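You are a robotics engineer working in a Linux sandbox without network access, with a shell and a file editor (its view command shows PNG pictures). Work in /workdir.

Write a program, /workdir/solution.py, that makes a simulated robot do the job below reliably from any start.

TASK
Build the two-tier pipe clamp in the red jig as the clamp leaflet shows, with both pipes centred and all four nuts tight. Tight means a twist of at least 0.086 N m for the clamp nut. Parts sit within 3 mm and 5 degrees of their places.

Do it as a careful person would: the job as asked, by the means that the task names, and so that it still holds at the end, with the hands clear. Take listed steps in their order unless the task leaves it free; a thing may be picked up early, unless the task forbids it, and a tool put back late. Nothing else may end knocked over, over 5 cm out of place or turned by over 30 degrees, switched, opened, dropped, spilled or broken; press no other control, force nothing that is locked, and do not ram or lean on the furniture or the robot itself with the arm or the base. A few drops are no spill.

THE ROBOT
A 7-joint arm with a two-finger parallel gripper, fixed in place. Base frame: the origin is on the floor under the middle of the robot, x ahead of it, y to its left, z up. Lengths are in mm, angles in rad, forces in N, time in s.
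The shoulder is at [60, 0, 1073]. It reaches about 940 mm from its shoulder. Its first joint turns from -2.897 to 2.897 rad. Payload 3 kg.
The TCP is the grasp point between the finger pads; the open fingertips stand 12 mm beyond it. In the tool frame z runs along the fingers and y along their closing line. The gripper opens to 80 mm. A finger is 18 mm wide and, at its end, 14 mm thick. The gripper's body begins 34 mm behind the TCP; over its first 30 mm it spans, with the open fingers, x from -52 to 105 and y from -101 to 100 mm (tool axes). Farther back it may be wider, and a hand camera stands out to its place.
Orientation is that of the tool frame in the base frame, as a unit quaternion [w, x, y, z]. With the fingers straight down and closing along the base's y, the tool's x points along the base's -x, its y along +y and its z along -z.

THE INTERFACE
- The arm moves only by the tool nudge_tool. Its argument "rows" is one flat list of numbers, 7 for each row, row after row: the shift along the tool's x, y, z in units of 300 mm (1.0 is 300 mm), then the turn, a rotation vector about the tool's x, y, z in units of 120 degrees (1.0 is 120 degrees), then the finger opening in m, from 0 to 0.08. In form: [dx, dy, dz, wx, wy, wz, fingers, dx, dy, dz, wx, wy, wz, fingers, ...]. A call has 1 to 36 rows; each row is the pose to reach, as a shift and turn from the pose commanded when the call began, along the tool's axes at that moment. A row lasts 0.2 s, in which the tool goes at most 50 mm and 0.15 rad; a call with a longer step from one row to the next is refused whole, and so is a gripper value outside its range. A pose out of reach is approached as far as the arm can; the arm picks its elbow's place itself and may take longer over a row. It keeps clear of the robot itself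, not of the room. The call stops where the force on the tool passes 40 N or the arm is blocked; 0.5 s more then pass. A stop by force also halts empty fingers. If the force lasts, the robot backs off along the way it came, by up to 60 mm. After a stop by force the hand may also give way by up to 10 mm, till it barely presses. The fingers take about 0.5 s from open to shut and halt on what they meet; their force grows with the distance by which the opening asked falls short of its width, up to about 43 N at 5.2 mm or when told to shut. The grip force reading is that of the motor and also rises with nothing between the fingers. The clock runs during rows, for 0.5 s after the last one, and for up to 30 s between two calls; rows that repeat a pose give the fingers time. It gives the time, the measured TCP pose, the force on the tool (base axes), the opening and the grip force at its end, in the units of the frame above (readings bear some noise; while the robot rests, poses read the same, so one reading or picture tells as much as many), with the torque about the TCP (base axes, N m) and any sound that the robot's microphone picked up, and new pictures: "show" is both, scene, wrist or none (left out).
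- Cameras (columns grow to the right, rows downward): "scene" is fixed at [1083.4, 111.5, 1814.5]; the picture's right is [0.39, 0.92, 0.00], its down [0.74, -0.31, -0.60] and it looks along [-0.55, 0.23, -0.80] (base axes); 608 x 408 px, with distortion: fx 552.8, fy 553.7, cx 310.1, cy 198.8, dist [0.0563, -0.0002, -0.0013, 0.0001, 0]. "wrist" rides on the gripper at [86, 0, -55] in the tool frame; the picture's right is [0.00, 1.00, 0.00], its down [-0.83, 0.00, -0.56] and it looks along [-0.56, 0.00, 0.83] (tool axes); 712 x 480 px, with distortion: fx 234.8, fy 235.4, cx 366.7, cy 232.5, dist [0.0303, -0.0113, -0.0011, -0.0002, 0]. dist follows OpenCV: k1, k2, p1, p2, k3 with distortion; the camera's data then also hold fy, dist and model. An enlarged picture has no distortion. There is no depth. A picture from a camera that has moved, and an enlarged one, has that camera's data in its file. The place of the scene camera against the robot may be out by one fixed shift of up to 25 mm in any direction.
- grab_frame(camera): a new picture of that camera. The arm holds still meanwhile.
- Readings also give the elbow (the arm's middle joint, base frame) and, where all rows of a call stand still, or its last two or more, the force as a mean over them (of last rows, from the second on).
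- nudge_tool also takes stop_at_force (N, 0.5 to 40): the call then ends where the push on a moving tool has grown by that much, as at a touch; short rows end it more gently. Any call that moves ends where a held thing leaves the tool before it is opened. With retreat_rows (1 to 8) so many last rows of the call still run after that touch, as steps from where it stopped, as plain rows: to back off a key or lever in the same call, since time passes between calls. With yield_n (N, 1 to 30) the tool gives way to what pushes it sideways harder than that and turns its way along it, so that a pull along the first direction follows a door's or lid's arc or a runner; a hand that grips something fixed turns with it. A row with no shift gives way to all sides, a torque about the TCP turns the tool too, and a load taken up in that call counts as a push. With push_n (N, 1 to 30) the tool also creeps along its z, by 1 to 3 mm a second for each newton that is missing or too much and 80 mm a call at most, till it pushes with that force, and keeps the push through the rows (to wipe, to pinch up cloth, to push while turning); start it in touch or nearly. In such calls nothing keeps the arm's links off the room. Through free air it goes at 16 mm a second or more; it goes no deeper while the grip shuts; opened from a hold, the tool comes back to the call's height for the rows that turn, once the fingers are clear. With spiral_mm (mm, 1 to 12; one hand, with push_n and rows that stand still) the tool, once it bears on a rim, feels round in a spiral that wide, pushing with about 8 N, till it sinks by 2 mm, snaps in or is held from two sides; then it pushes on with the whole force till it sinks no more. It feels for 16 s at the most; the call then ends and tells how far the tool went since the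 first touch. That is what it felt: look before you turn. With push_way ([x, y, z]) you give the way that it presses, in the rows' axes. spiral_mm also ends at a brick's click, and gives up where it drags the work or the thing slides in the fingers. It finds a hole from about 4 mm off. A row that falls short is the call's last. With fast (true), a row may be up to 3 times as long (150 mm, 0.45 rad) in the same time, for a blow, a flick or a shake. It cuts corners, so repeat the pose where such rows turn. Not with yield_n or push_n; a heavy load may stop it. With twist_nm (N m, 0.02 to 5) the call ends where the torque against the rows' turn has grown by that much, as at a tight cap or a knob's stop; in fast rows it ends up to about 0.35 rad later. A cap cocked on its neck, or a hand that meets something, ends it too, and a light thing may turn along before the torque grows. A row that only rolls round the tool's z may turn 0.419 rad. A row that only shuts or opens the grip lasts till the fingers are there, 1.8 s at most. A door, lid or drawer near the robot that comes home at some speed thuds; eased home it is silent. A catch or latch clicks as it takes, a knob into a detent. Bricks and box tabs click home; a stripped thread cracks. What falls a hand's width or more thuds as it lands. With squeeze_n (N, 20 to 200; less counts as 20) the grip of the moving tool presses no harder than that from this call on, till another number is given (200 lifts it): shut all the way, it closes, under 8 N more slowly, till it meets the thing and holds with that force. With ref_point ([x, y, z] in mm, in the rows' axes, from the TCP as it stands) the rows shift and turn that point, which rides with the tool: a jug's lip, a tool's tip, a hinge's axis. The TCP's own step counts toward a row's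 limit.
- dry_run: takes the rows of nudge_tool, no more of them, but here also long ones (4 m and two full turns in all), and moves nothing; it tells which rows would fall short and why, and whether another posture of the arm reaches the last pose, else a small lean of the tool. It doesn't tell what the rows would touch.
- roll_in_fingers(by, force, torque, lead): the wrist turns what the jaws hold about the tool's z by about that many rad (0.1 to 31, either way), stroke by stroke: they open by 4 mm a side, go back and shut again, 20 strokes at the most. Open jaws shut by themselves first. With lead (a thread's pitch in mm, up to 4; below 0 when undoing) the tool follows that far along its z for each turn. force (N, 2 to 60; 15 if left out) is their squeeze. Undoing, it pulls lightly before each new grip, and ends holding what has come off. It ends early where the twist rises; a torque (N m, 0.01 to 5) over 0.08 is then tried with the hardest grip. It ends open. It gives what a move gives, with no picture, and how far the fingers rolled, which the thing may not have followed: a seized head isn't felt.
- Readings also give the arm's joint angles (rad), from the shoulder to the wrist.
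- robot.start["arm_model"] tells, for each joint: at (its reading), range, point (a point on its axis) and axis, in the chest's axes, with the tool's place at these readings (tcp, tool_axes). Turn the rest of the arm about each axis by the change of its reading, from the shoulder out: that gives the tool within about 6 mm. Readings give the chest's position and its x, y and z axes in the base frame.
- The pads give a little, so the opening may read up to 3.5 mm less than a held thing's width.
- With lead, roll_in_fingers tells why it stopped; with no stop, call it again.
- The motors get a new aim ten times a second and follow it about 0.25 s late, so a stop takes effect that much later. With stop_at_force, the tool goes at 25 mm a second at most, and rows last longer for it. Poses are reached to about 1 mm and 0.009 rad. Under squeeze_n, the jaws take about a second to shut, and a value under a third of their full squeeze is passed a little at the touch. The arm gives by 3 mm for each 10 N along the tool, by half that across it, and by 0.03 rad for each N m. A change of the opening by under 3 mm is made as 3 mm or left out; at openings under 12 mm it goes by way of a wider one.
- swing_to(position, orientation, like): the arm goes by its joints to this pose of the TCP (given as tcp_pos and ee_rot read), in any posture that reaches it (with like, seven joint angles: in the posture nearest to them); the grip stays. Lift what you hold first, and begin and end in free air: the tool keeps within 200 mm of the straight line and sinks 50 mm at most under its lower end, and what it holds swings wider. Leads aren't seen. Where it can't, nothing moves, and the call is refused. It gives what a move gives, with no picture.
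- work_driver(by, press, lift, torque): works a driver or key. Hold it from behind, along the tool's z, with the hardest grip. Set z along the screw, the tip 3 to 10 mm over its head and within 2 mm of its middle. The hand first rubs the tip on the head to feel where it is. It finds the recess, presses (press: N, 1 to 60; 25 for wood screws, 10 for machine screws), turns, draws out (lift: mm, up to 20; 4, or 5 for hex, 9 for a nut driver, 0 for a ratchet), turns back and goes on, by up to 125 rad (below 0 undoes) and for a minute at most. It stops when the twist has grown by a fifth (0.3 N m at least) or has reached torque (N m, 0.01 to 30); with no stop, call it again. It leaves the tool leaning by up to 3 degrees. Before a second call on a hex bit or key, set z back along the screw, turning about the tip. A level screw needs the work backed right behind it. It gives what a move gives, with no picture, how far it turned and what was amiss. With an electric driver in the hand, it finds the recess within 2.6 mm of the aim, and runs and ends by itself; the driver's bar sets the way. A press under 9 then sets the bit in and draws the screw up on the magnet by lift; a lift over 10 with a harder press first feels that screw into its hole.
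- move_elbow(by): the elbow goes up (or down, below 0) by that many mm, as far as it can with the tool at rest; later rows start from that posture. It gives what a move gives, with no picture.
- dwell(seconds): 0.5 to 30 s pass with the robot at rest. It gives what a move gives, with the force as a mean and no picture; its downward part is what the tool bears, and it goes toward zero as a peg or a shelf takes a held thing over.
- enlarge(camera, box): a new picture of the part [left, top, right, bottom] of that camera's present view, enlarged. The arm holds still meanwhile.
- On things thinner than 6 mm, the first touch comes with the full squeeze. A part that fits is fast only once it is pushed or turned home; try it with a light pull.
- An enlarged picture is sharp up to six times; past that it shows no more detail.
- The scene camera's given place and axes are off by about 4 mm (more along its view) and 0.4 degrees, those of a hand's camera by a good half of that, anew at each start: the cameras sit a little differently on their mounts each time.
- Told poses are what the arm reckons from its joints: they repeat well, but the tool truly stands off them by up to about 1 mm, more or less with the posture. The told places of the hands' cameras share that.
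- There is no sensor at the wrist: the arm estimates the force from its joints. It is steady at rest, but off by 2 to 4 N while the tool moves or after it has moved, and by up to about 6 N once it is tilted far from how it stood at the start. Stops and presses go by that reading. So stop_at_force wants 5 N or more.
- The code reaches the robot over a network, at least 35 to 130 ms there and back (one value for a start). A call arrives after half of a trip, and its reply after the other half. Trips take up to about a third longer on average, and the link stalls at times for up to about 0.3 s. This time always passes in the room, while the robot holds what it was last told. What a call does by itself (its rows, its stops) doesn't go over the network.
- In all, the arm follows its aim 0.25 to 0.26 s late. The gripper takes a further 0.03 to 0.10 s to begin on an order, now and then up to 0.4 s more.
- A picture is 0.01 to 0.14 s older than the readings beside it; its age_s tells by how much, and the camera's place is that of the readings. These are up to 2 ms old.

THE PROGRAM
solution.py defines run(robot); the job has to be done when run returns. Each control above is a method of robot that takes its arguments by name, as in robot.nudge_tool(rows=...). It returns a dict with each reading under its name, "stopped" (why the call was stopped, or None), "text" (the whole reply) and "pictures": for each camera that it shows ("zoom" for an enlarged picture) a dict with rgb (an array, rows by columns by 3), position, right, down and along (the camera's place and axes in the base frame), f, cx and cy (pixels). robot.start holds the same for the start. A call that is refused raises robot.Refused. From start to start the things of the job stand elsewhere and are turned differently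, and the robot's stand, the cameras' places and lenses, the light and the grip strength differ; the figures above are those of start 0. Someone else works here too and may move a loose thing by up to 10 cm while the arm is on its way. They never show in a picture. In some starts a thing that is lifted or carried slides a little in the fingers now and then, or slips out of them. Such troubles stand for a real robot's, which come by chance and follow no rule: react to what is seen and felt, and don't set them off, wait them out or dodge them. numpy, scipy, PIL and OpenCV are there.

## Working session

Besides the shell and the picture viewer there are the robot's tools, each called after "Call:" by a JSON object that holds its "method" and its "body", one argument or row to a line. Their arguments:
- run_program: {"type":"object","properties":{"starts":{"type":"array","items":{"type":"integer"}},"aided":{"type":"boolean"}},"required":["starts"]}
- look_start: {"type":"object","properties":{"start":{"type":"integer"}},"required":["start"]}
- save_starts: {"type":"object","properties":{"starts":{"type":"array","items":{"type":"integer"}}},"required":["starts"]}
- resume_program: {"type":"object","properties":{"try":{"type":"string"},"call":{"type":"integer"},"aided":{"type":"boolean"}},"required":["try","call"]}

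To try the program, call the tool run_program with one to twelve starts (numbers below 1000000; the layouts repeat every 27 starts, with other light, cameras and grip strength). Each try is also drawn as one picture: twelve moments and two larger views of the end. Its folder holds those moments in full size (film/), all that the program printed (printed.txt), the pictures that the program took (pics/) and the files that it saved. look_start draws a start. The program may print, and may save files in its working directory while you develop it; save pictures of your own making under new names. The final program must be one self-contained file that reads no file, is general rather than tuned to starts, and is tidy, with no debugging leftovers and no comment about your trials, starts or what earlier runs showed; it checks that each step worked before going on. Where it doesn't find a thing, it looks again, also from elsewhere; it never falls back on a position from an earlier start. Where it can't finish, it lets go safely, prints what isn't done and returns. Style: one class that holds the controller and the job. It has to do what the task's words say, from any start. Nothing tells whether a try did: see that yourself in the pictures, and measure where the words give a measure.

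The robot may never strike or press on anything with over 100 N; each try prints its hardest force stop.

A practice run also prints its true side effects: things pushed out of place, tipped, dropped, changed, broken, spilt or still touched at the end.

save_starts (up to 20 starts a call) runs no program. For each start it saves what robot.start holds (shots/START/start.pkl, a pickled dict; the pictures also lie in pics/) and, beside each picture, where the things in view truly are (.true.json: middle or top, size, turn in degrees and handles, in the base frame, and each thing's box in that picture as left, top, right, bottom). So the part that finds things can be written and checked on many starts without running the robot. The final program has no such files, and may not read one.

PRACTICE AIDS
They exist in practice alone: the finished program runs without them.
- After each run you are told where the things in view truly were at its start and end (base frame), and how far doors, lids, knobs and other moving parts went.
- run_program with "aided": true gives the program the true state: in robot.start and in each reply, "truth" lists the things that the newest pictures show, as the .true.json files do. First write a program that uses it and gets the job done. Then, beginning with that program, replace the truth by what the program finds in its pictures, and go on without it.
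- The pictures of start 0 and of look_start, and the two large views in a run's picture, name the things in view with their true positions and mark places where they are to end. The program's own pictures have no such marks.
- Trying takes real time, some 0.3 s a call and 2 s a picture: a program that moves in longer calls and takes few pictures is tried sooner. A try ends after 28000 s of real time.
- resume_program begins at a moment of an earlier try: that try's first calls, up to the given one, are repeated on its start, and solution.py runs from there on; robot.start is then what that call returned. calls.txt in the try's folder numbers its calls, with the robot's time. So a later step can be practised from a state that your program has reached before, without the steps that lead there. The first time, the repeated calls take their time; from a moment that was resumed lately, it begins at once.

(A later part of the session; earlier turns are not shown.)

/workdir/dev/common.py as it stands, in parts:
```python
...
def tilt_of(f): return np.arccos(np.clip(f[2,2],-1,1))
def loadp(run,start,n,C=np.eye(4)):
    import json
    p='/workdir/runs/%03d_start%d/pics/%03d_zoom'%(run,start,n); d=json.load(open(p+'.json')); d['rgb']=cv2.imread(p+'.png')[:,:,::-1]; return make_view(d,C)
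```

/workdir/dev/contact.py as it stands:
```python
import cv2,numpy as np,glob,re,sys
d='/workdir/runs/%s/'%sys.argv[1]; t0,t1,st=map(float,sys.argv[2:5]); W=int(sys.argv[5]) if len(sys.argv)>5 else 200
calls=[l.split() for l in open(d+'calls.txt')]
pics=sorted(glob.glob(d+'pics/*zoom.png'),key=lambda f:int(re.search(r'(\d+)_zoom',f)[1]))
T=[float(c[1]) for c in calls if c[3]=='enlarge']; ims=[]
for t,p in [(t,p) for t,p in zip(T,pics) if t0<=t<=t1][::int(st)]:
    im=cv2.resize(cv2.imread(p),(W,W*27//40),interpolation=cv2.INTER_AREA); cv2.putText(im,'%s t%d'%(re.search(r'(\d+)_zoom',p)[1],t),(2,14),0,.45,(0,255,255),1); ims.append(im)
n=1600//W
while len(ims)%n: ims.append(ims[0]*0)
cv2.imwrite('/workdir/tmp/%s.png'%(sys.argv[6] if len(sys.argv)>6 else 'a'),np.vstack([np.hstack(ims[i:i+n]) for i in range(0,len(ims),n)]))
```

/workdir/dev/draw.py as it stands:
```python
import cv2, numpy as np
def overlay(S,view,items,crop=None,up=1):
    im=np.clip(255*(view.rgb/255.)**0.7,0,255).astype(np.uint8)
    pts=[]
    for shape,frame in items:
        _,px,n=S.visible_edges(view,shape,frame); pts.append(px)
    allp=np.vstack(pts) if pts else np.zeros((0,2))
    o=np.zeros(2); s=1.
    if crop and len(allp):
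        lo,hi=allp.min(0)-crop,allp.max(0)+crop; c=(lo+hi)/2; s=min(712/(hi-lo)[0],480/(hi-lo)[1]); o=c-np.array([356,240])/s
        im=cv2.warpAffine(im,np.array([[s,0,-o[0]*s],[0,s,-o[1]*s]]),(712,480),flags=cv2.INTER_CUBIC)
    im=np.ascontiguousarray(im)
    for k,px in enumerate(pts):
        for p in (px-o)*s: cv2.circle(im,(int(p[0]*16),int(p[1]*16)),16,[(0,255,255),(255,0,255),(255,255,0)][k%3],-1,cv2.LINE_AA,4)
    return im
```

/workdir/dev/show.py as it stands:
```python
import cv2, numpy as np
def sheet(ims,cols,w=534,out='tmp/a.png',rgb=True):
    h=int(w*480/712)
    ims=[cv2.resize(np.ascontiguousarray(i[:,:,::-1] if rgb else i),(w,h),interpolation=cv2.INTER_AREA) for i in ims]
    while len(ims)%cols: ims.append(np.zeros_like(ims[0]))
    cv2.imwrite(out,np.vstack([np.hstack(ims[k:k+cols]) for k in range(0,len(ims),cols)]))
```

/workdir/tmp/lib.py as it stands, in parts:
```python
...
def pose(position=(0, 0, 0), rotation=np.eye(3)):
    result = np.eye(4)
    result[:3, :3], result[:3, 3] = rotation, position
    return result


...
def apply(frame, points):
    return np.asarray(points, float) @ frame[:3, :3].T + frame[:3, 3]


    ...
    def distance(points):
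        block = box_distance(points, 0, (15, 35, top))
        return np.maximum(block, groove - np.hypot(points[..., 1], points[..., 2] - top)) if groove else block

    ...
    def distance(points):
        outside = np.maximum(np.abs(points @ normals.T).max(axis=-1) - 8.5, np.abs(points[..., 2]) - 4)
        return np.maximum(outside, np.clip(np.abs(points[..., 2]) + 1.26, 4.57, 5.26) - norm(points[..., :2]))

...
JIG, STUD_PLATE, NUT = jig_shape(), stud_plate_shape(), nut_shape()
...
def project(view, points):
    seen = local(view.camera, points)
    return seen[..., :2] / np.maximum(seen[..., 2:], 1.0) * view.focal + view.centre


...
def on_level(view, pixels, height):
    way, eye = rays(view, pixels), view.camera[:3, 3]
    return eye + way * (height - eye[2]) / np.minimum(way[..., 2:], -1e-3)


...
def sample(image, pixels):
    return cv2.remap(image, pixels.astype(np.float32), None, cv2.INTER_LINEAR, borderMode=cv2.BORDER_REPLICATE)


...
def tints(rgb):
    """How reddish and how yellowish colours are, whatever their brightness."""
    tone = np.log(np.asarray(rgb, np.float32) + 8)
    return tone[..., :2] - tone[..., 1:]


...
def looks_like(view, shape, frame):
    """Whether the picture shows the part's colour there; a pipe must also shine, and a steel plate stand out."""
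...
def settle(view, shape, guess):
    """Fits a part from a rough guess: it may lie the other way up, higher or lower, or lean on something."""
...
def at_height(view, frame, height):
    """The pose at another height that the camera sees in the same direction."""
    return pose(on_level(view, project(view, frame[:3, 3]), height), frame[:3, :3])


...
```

View /workdir/tmp/a.png

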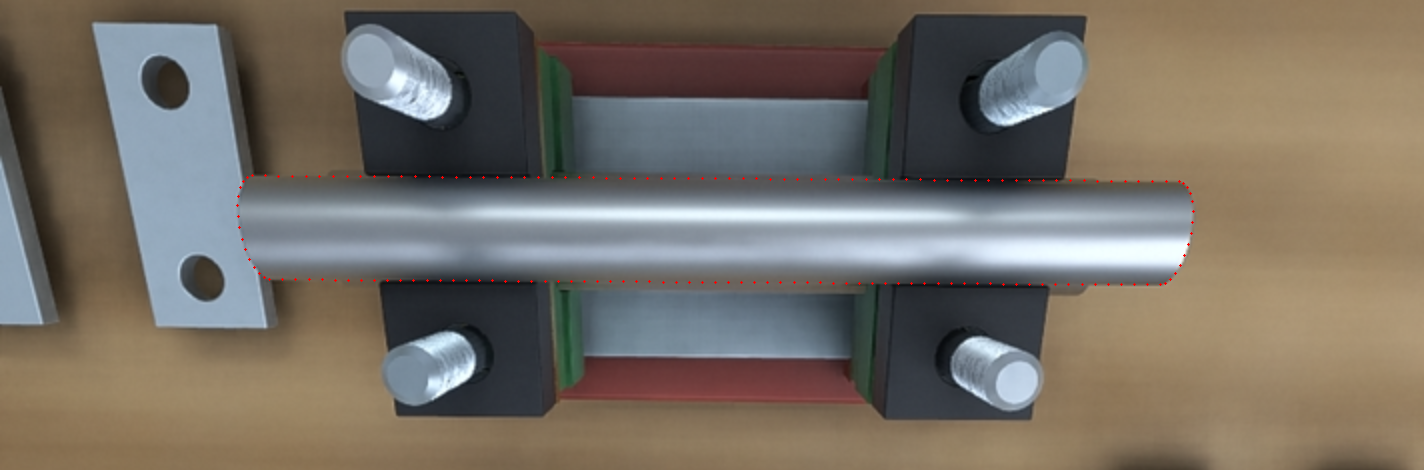

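View /workdir/tmp/b.png

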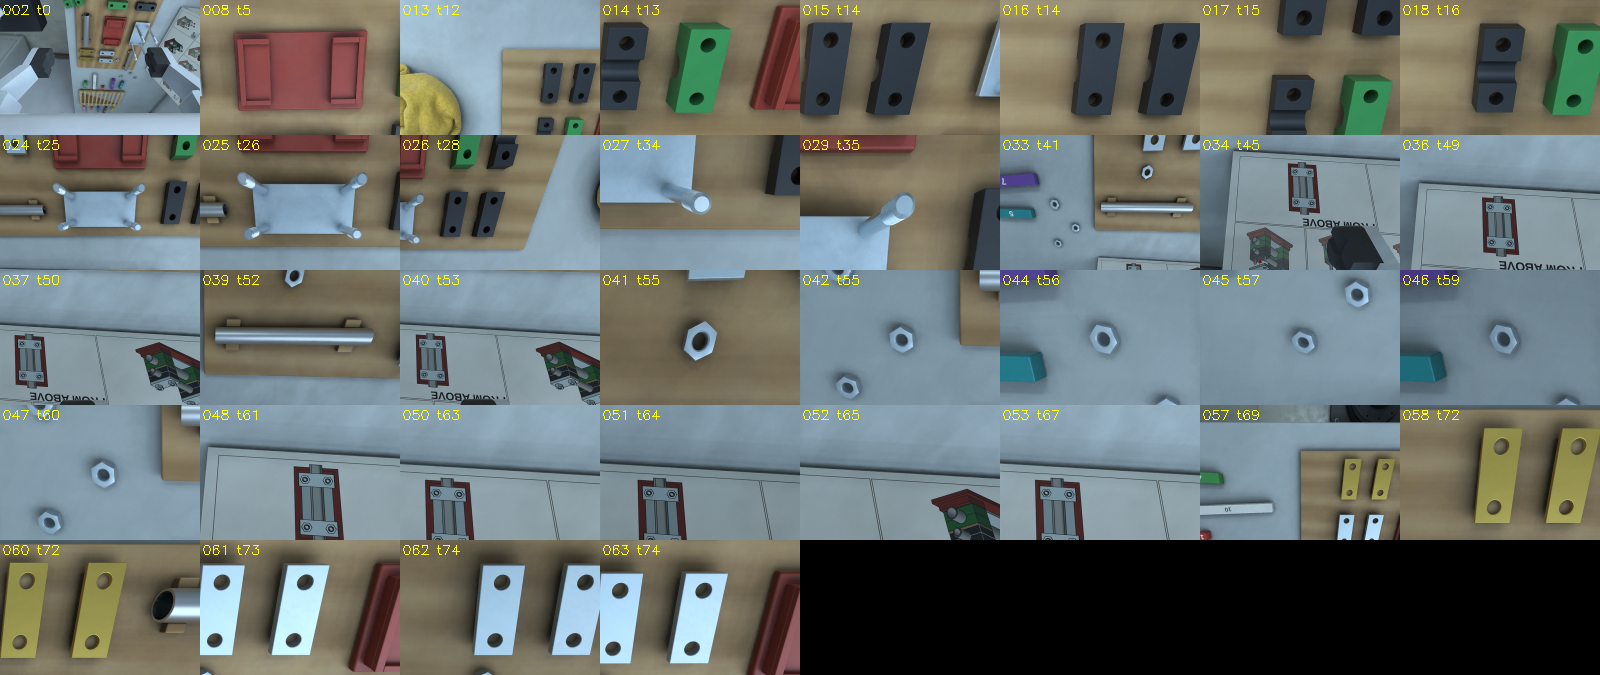

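```bash
cd /workdir && python3 dev/contact.py 028_start128 429 1200 1 200 a; cat > tmp/t3.py <<'EOF'
import sys; sys.path.insert(0,'/workdir/dev')
from common import *
for n in (41,42,44,45,46,47):
    v=loadp(28,127,n); g=pose(on_level(v,v.size/2,753 if n==41 else 744))
    f,m=settle(v,NUT,g); f2=at_height(v,f,g[2,3])
    cube = np.stack(np.meshgrid(*[np.linspace(-0.96, 0.96, 15)] * 3), axis=-1).reshape(-1, 3) * NUT.half
    px=project(v,apply(f2,cube[NUT.distance(cube)<-.8])); col=np.median(sample(v.rgb,px[None])[0]+1.,axis=0)
    print(n,f[:3,3],round(np.degrees(tilt_of(f))),round(m,2),looks_like(v,NUT,f2),col,tints(col),round(col.mean()/v.light,2))
EOF
python3 tmp/t3.py
```

```text
41 [356.44 560.93 756.89] 0 0.79 True [141. 173. 198.] [-0.19 -0.13] 1.63
42 [501.91 652.44 746.29] 0 0.63 True [137. 168. 194.] [-0.19 -0.14] 1.16
44 [538.27 599.48 746.67] 0 0.63 True [140. 171. 197.] [-0.19 -0.14] 1.15
45 [553.67 688.96 745.5 ] 0 0.66 False [131. 162. 186.] [-0.2  -0.13] 1.08
46 [538.26 599.45 746.7 ] 0 0.62 True [123. 150. 173.] [-0.19 -0.14] 1.15
47 [501.94 652.47 746.24] 0 0.63 True [147. 180. 207.] [-0.19 -0.13] 1.16
```

View /workdir/tmp/a.png

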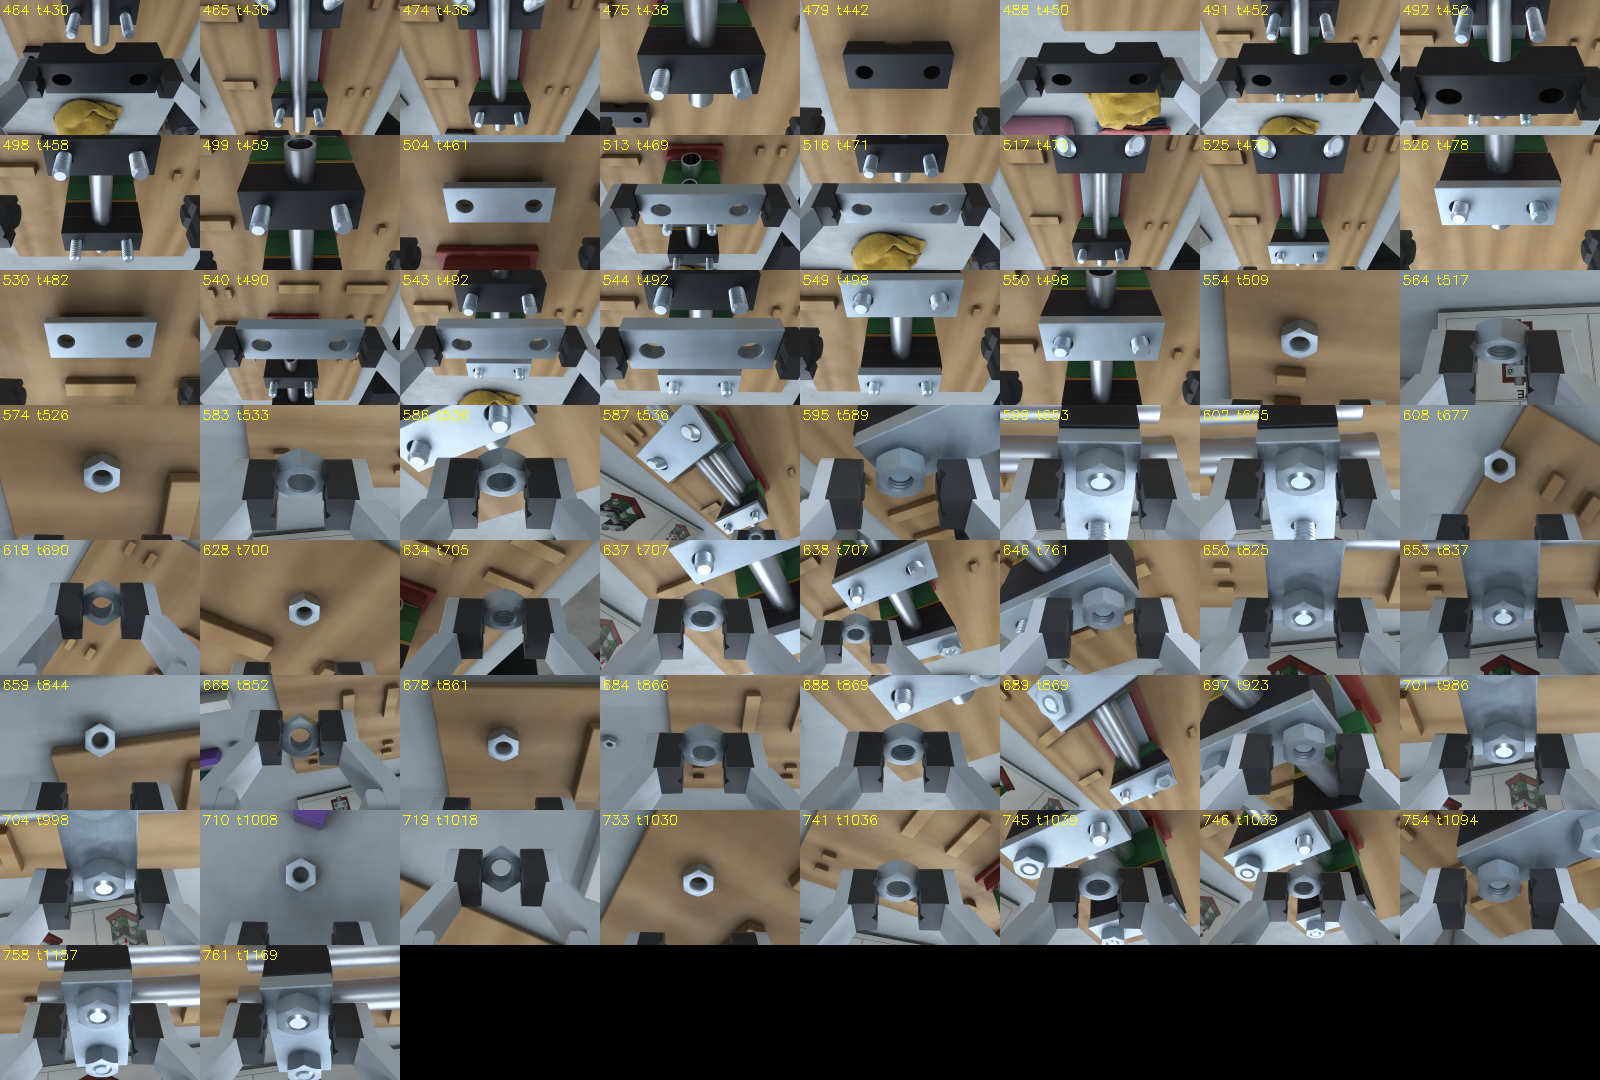

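```bash
cd /workdir && wc -l src/*.py && cmp solution.py tmp/final_028.py && echo same
```

```text
   79 src/a_geometry.py
  143 src/b_shapes.py
  201 src/c_vision.py
  222 src/d_search.py
  161 src/e_hand.py
  820 src/f_job.py
 1626 total
same
```

```bash
cd /workdir && cat src/d_search.py
```

```text
# ---------------------------------------------------------------- finding things in a picture

def tints(rgb):
    """How reddish and how yellowish colours are, whatever their brightness."""
    tone = np.log(np.asarray(rgb, np.float32) + 8)
    return tone[..., :2] - tone[..., 1:]


def has_colour(rgb, colour):
    low, high = TINT_RANGES[colour]
    return np.all((tints(rgb) > low) & (tints(rgb) < high), axis=-1)


TINT_RANGES = {"red": ((0.33, -0.25), (2, 0.17)), "wood": ((0.06, 0.15), (0.42, 0.45)),
               "gold": ((-0.1, 0.42), (0.4, 1.5)), "green": ((-2, 0.1), (-0.2, 1.5)),
               "black": ((-0.2, -0.22), (0.12, 0.13)), "steel": ((-0.2, -0.22), (0.12, 0.13))}


def looks_like(view, shape, frame):
    """Whether the picture shows the part's colour there; a pipe must also shine, and a steel plate stand out."""
    cube = np.stack(np.meshgrid(*[np.linspace(-0.96, 0.96, 15)] * 3), axis=-1).reshape(-1, 3) * shape.half
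    corner = np.r_[shape.half[:2] + 10, shape.face]
    ring = mirrored([line(corner * start, corner, 8) for start in ((0, 1, 1), (1, 0, 1))])[:, :3]
    body = cube[shape.distance(cube) < (-3 if shape.round else -0.8)]
    pixels = [project(view, apply(frame, points)) for points in (body, ring)]
    if min(in_picture(view, some).mean() for some in pixels) < 0.3:
        return False
    inside, around = (sample(view.rgb, some[in_picture(view, some)][None])[0] + 1.0 for some in pixels)
    colour = np.median(inside, axis=0)
    shade = colour.mean() / view.light
    if shape.round:
        stands_out = np.divide(*np.percentile(inside.mean(axis=1), (92, 8))) > 1.12
    else:
        stands_out = shape is NUT or np.mean(norm(np.log(around / colour)) > 0.12) > 0.5
    neutral = {"black": shade < 0.95, "steel": shade > 0.6 and stands_out}
    return has_colour(colour, shape.colour) and neutral.get(shape.colour, True)


def level_grid(low, high, cell, height):
    x, y = np.meshgrid(*(np.arange(a, b, cell) for a, b in zip(low[:2], high[:2])))
    return np.stack([x, y, np.full_like(x, height, float)], axis=-1)


def rectangle(points):
    """The least level rectangle round some points: its pose, with x along its length, and its two sizes."""
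    middle, sizes, degrees = cv2.minAreaRect(points[:, :2].astype(np.float32))
    yaw = np.radians(degrees) + (np.pi / 2 if sizes[0] < sizes[1] else 0)
    return pose((*middle, points[0, 2]), turn(Z * yaw)), max(sizes), min(sizes)


def red_patches(view):
    """Rough poses for the jig: red patches, those amid wood first, as far away as their size tells."""
    smooth = cv2.GaussianBlur(view.rgb, (0, 0), 1.2)
    labels, _ = ndimage.label(ndimage.binary_opening(has_colour(smooth, "red")))
    found = []
    for label in np.flatnonzero(np.bincount(labels.ravel()) > 300)[1:]:
        patch = labels == label
        around = ndimage.binary_dilation(patch, iterations=int(np.sqrt(patch.sum()) / 5)) & ~patch
        wooden = has_colour(smooth[around], "wood").mean()
        eye = view.camera[:3, 3]
        frame, length, width = rectangle(on_level(view, np.argwhere(patch)[:, ::-1], eye[2] - 1000))
        if wooden > 0.3 and 0.4 < width / length < 0.85:
            scale = 2.02 * np.sqrt(JIG.half[0] * JIG.half[1] / (length * width))
            found.append((wooden, pose(eye + (frame[:3, 3] - eye) * scale, frame[:3, :3])))
    return [frame for _, frame in sorted(found, key=lambda patch: -patch[0])]


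def board_around(view, jig):
    """The pose of the wooden board under the jig, and its likeness."""
    grid = level_grid(jig[:3, 3] - 450, jig[:3, 3] + 450, 2, jig[2, 3] - JIG.half[2])
    pixels = project(view, grid)
    wood = has_colour(sample(cv2.GaussianBlur(view.rgb, (0, 0), 1), pixels), "wood") & in_picture(view, pixels)
    labels, patches = ndimage.label(ndimage.binary_opening(wood, iterations=2))
    if not patches:
        return jig, 0.0
    near = np.bincount(labels[norm(grid - jig[:3, 3]) < 150], minlength=patches + 1)
    near[0] = 0
    top = rectangle(grid[near[labels] >= 0.15 * near.max()])[0]
    guesses = [top @ pose((x, y, -BOARD.half[2])) for x, y in product((0, -25, 25), (0, -15, 15))]
    return best_fit(view, BOARD, guesses, slack=RESTING, reaches=(14, 9, 6, 4, 3))


def outline_matches(view, shape, ground, lie=np.eye(3), most=10):
    """The poses in which a shape that lies like this on the ground matches the picture's edges best."""
    flat, rise = lie[2, 2] > 0.99, np.abs(lie[2]) @ shape.half
    face = shape.face if flat else rise / 2
    above = Record(camera=pose(Z * 400, np.diag([1, -1, -1])), focal=1, centre=9, size=18, screens=[])
    points, _, normals = visible_edges(above, shape, pose(rotation=lie))
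    on_face = np.abs(points[:, 2] - face) < 13
    points, angles = points[on_face], -np.arctan2(*normals[on_face].T[::-1])

    fine, coarse, height = 0.75, int(np.ceil(shape.half.max() / 25)), ground + rise + face
    seen, eye = on_level(view, CORNERS[::2, :2].clip(0) * view.size, height), view.camera[:3, 3]
    grid = level_grid(np.maximum(seen.min(axis=0), eye - 450), np.minimum(seen.max(axis=0), eye + 450), fine, height)
    if min(grid.shape[:2]) < 20:
        return []
    pixels = project(view, grid)
    field = edge_field(sample(view.tone, pixels)) * in_picture(view, pixels)[..., None]
    field, grid = cv2.GaussianBlur(field, (0, 0), 0.5 * coarse)[::coarse, ::coarse], grid[::coarse, ::coarse]
    points = points / (fine * coarse)
    rim = int(norm(points[:, :2]).max()) + 2
    field = np.pad(field, ((rim, rim), (rim, rim), (0, 0)))

    period = shape.period if flat else 2 * np.pi
    yaws, scores = np.linspace(0, period, int(period * rim / 2.6) + 1, endpoint=False), []
    for yaw in yaws:
        stencil = np.zeros((2 * rim + 1, 2 * rim + 1, 2), np.float32)
        columns, rows, _ = np.rint(points @ turn(Z * yaw).T + rim).astype(int).T
        np.add.at(stencil, (rows, columns), np.column_stack([np.cos(2 * (angles + yaw)), np.sin(2 * (angles + yaw))]))
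        scores.append(cv2.matchTemplate(field, stencil / len(points), cv2.TM_CCORR))
    best = np.max(scores, axis=0)
    peaks = np.argwhere((best == ndimage.maximum_filter(best, 15)) & (best > 0.22))
    matches = []
    for peak in sorted(map(tuple, peaks), key=lambda peak: -best[peak])[:most]:
        slant = np.eye(3) if flat or shape is not NUT else swing(Z, unit(eye - grid[peak]))
        yaw = yaws[np.argmax([score[peak] for score in scores])]
        matches.append(pose(grid[peak] - Z * face, slant @ turn(Z * yaw) @ lie))
    return [snap(view, shape, match) for match in matches] if shape.long else matches


OVERTURNED, ON_SIDE, LEANING = turn(Y * np.pi), turn(Y * np.pi / 2), turn(Y * 0.9)


def upright(shape, frame, up=Z):
    """Of the poses in which a part looks the same, the one whose z is nearest to up."""
    if shape.round:
        return frame @ pose(rotation=turn(X * np.arctan2(-up @ frame[:3, 1], up @ frame[:3, 2])))
    return frame if shape.sided or frame[:3, 2] @ up > 0 else frame @ pose(rotation=OVERTURNED)


def levelled(frame):
    """The nearest pose that has one of its axes plumb."""
    axis = frame[:3, np.abs(frame[2, :3]).argmax()]
    return pose(frame[:3, 3], swing(axis * np.sign(axis[2]), Z) @ frame[:3, :3])


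def other_way_up(view, shape, frame):
    """Whether the shading of a half shell shows a groove where this pose has none, or the reverse."""
    facing = unit(local(frame, view.camera[:3, 3]))[2]
    middle = level_grid((-10, -12), (11, 13), 1, shape.half[2] * np.sign(facing))
    shade = np.median(sample(view.tone, project(view, apply(frame, middle))).mean(axis=-1), axis=1)
    return abs(facing) > 0.4 and (np.std(signal.detrend(shade)) > 0.014) != (facing > 0)


def fit_leaning(view, shape, rough, lies):
    """Fits a part that may lean in any direction; the stud plate is first fitted by its base alone."""
    reaches, axes = fit_reaches(shape), [turn(Z * (yaw_of(rough) + k * np.pi / 4)) @ X for k in range(8)]
    if shape is STUD_PLATE:
        reaches, sight, foot = (9, 6, 4, *reaches), unit(view.camera[:3, 3] - rough[:3, 3]), Z * -shape.half[2]
        starts = [shifted(rough, sight * rise) @ pose(X * x) for rise, x in product((0, 12, 24), (0, 12, -12))]
        base = best_fit(view, STUD_BASE, starts, reaches=reaches)[0]
        starts = [pose(apply(base, foot), turn(lean) @ base[:3, :3]) @ pose(-foot)
                  for lean in [0 * X] + [axis * 0.1 for axis in axes]]
    else:
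        angle = 0.5 if shape is NUT else 0.3
        starts = [pose(rough[:3, 3], turn(axis * angle) @ lie[:3, :3]) for lie in lies for axis in axes]
    return fit(view, shape, best_fit(view, shape, starts + [rough], reaches=reaches)[0], reaches=fit_reaches(shape))


def settle(view, shape, guess):
    """Fits a part from a rough guess: it may lie the other way up, higher or lower, or lean on something."""
    reaches = fit_reaches(shape)
    guess, sight = upright(shape, guess), unit(view.camera[:3, 3] - guess[:3, 3])
    other = OVERTURNED if shape is GREEN or shape is BLACK else turn(Z * np.pi / 6) if shape is NUT else None
    lies = [guess, snap(view, shape, guess)]
    if other is not None:
        lies.append(snap(view, shape, guess @ pose(rotation=other)))
    starts = [levelled(shifted(lie, sight * rise)) for lie in lies[1:] for rise in (0, -9, 9)]
    if shape.long:
        starts = [snap(view, shape, start) for start in starts]
    level = best_fit(view, shape, starts + [levelled(guess)], slack=LEVEL, reaches=reaches)
    leaning = best_fit(view, shape, [level[0]] + lies, reaches=reaches)
    least, enough = (0.05, FAIR_FIT) if shape is STUD_PLATE else (0.12, GOOD_FIT)
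    if least < leaning[1] and max(level[1], leaning[1]) < enough and not shape.round:
        leaning = fit_leaning(view, shape, leaning[0], lies[1:])
    level = best_fit(view, shape, [level[0], levelled(upright(shape, leaning[0]))], slack=LEVEL, reaches=reaches)
    lean = apart(upright(shape, leaning[0]), levelled(upright(shape, leaning[0])))[1]
    frame, match = leaning if leaning[1] > level[1] + (0.06 if lean * shape.half.max() > 2.8 else 0.25) else level
    if other is OVERTURNED and other_way_up(view, shape, frame):
        frame, match = fit(view, shape, frame @ pose(rotation=other), LEVEL, reaches)
    return upright(shape, frame), match


def fit_reaches(shape):
    return np.array((3, 2, 1.2, 0.7, 0.4)) * (0.6 if shape is NUT else 1)


def at_height(view, frame, height):
    """The pose at another height that the camera sees in the same direction."""
    return pose(on_level(view, project(view, frame[:3, 3]), height), frame[:3, :3])


CELL, MAP_HALF = 2.0, np.array((640, 440))


def clutter_heights(views, board, things):
    """A map about the board of how high unknown things may stand over the bench, going by their outlines.

    Bare ground is what is plain and joins the board. Whatever stands behind the board may rise like a propped sheet.
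    """
    cells = level_grid(-MAP_HALF, MAP_HALF, CELL, -BOARD.half[2])
    outside = (np.abs(cells[..., :2]) - BOARD.half[:2]).max(axis=-1)
    seen, unknown = np.zeros((2, *outside.shape), bool)
    for view in views:
        busy = cv2.dilate((norm(cv2.GaussianBlur(view.field, (0, 0), 1.5)) > 0.45).astype(np.uint8), np.ones((5, 5)))
        for thing in things:
            outline = project(view, apply(thing.frame, CORNERS * (thing.shape.half + (8, 8, 0))))
            cv2.fillConvexPoly(busy, cv2.convexHull(outline.astype(np.int32)), 0)
        pixels = project(view, apply(board, cells))
        shown = in_picture(view, pixels)
        plain = shown & ((sample(busy, pixels) == 0) | (outside < 12))
        labels, _ = ndimage.label(ndimage.binary_opening(plain, iterations=2))
        seen |= shown
        unknown |= shown & ~np.isin(labels, labels[(outside < 0) & (labels > 0)])
    unknown = ndimage.binary_opening((unknown | ~seen) & (outside > 0), iterations=3)
    depth = ndimage.distance_transform_edt(unknown) * CELL
    heights = np.minimum(8 + depth, np.where(cells[..., 1] < -BOARD.half[1], 10, 70)) * unknown
    behind = ndimage.binary_opening(unknown, iterations=8) & (cells[..., 1] > BOARD.half[1])
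    sheet = ndimage.grey_closing(np.maximum.accumulate(ndimage.maximum_filter(behind, (9, 13))), (1, 90))
    return np.maximum(heights, np.minimum(2.2 * CELL * np.cumsum(sheet, axis=0), 280))
```

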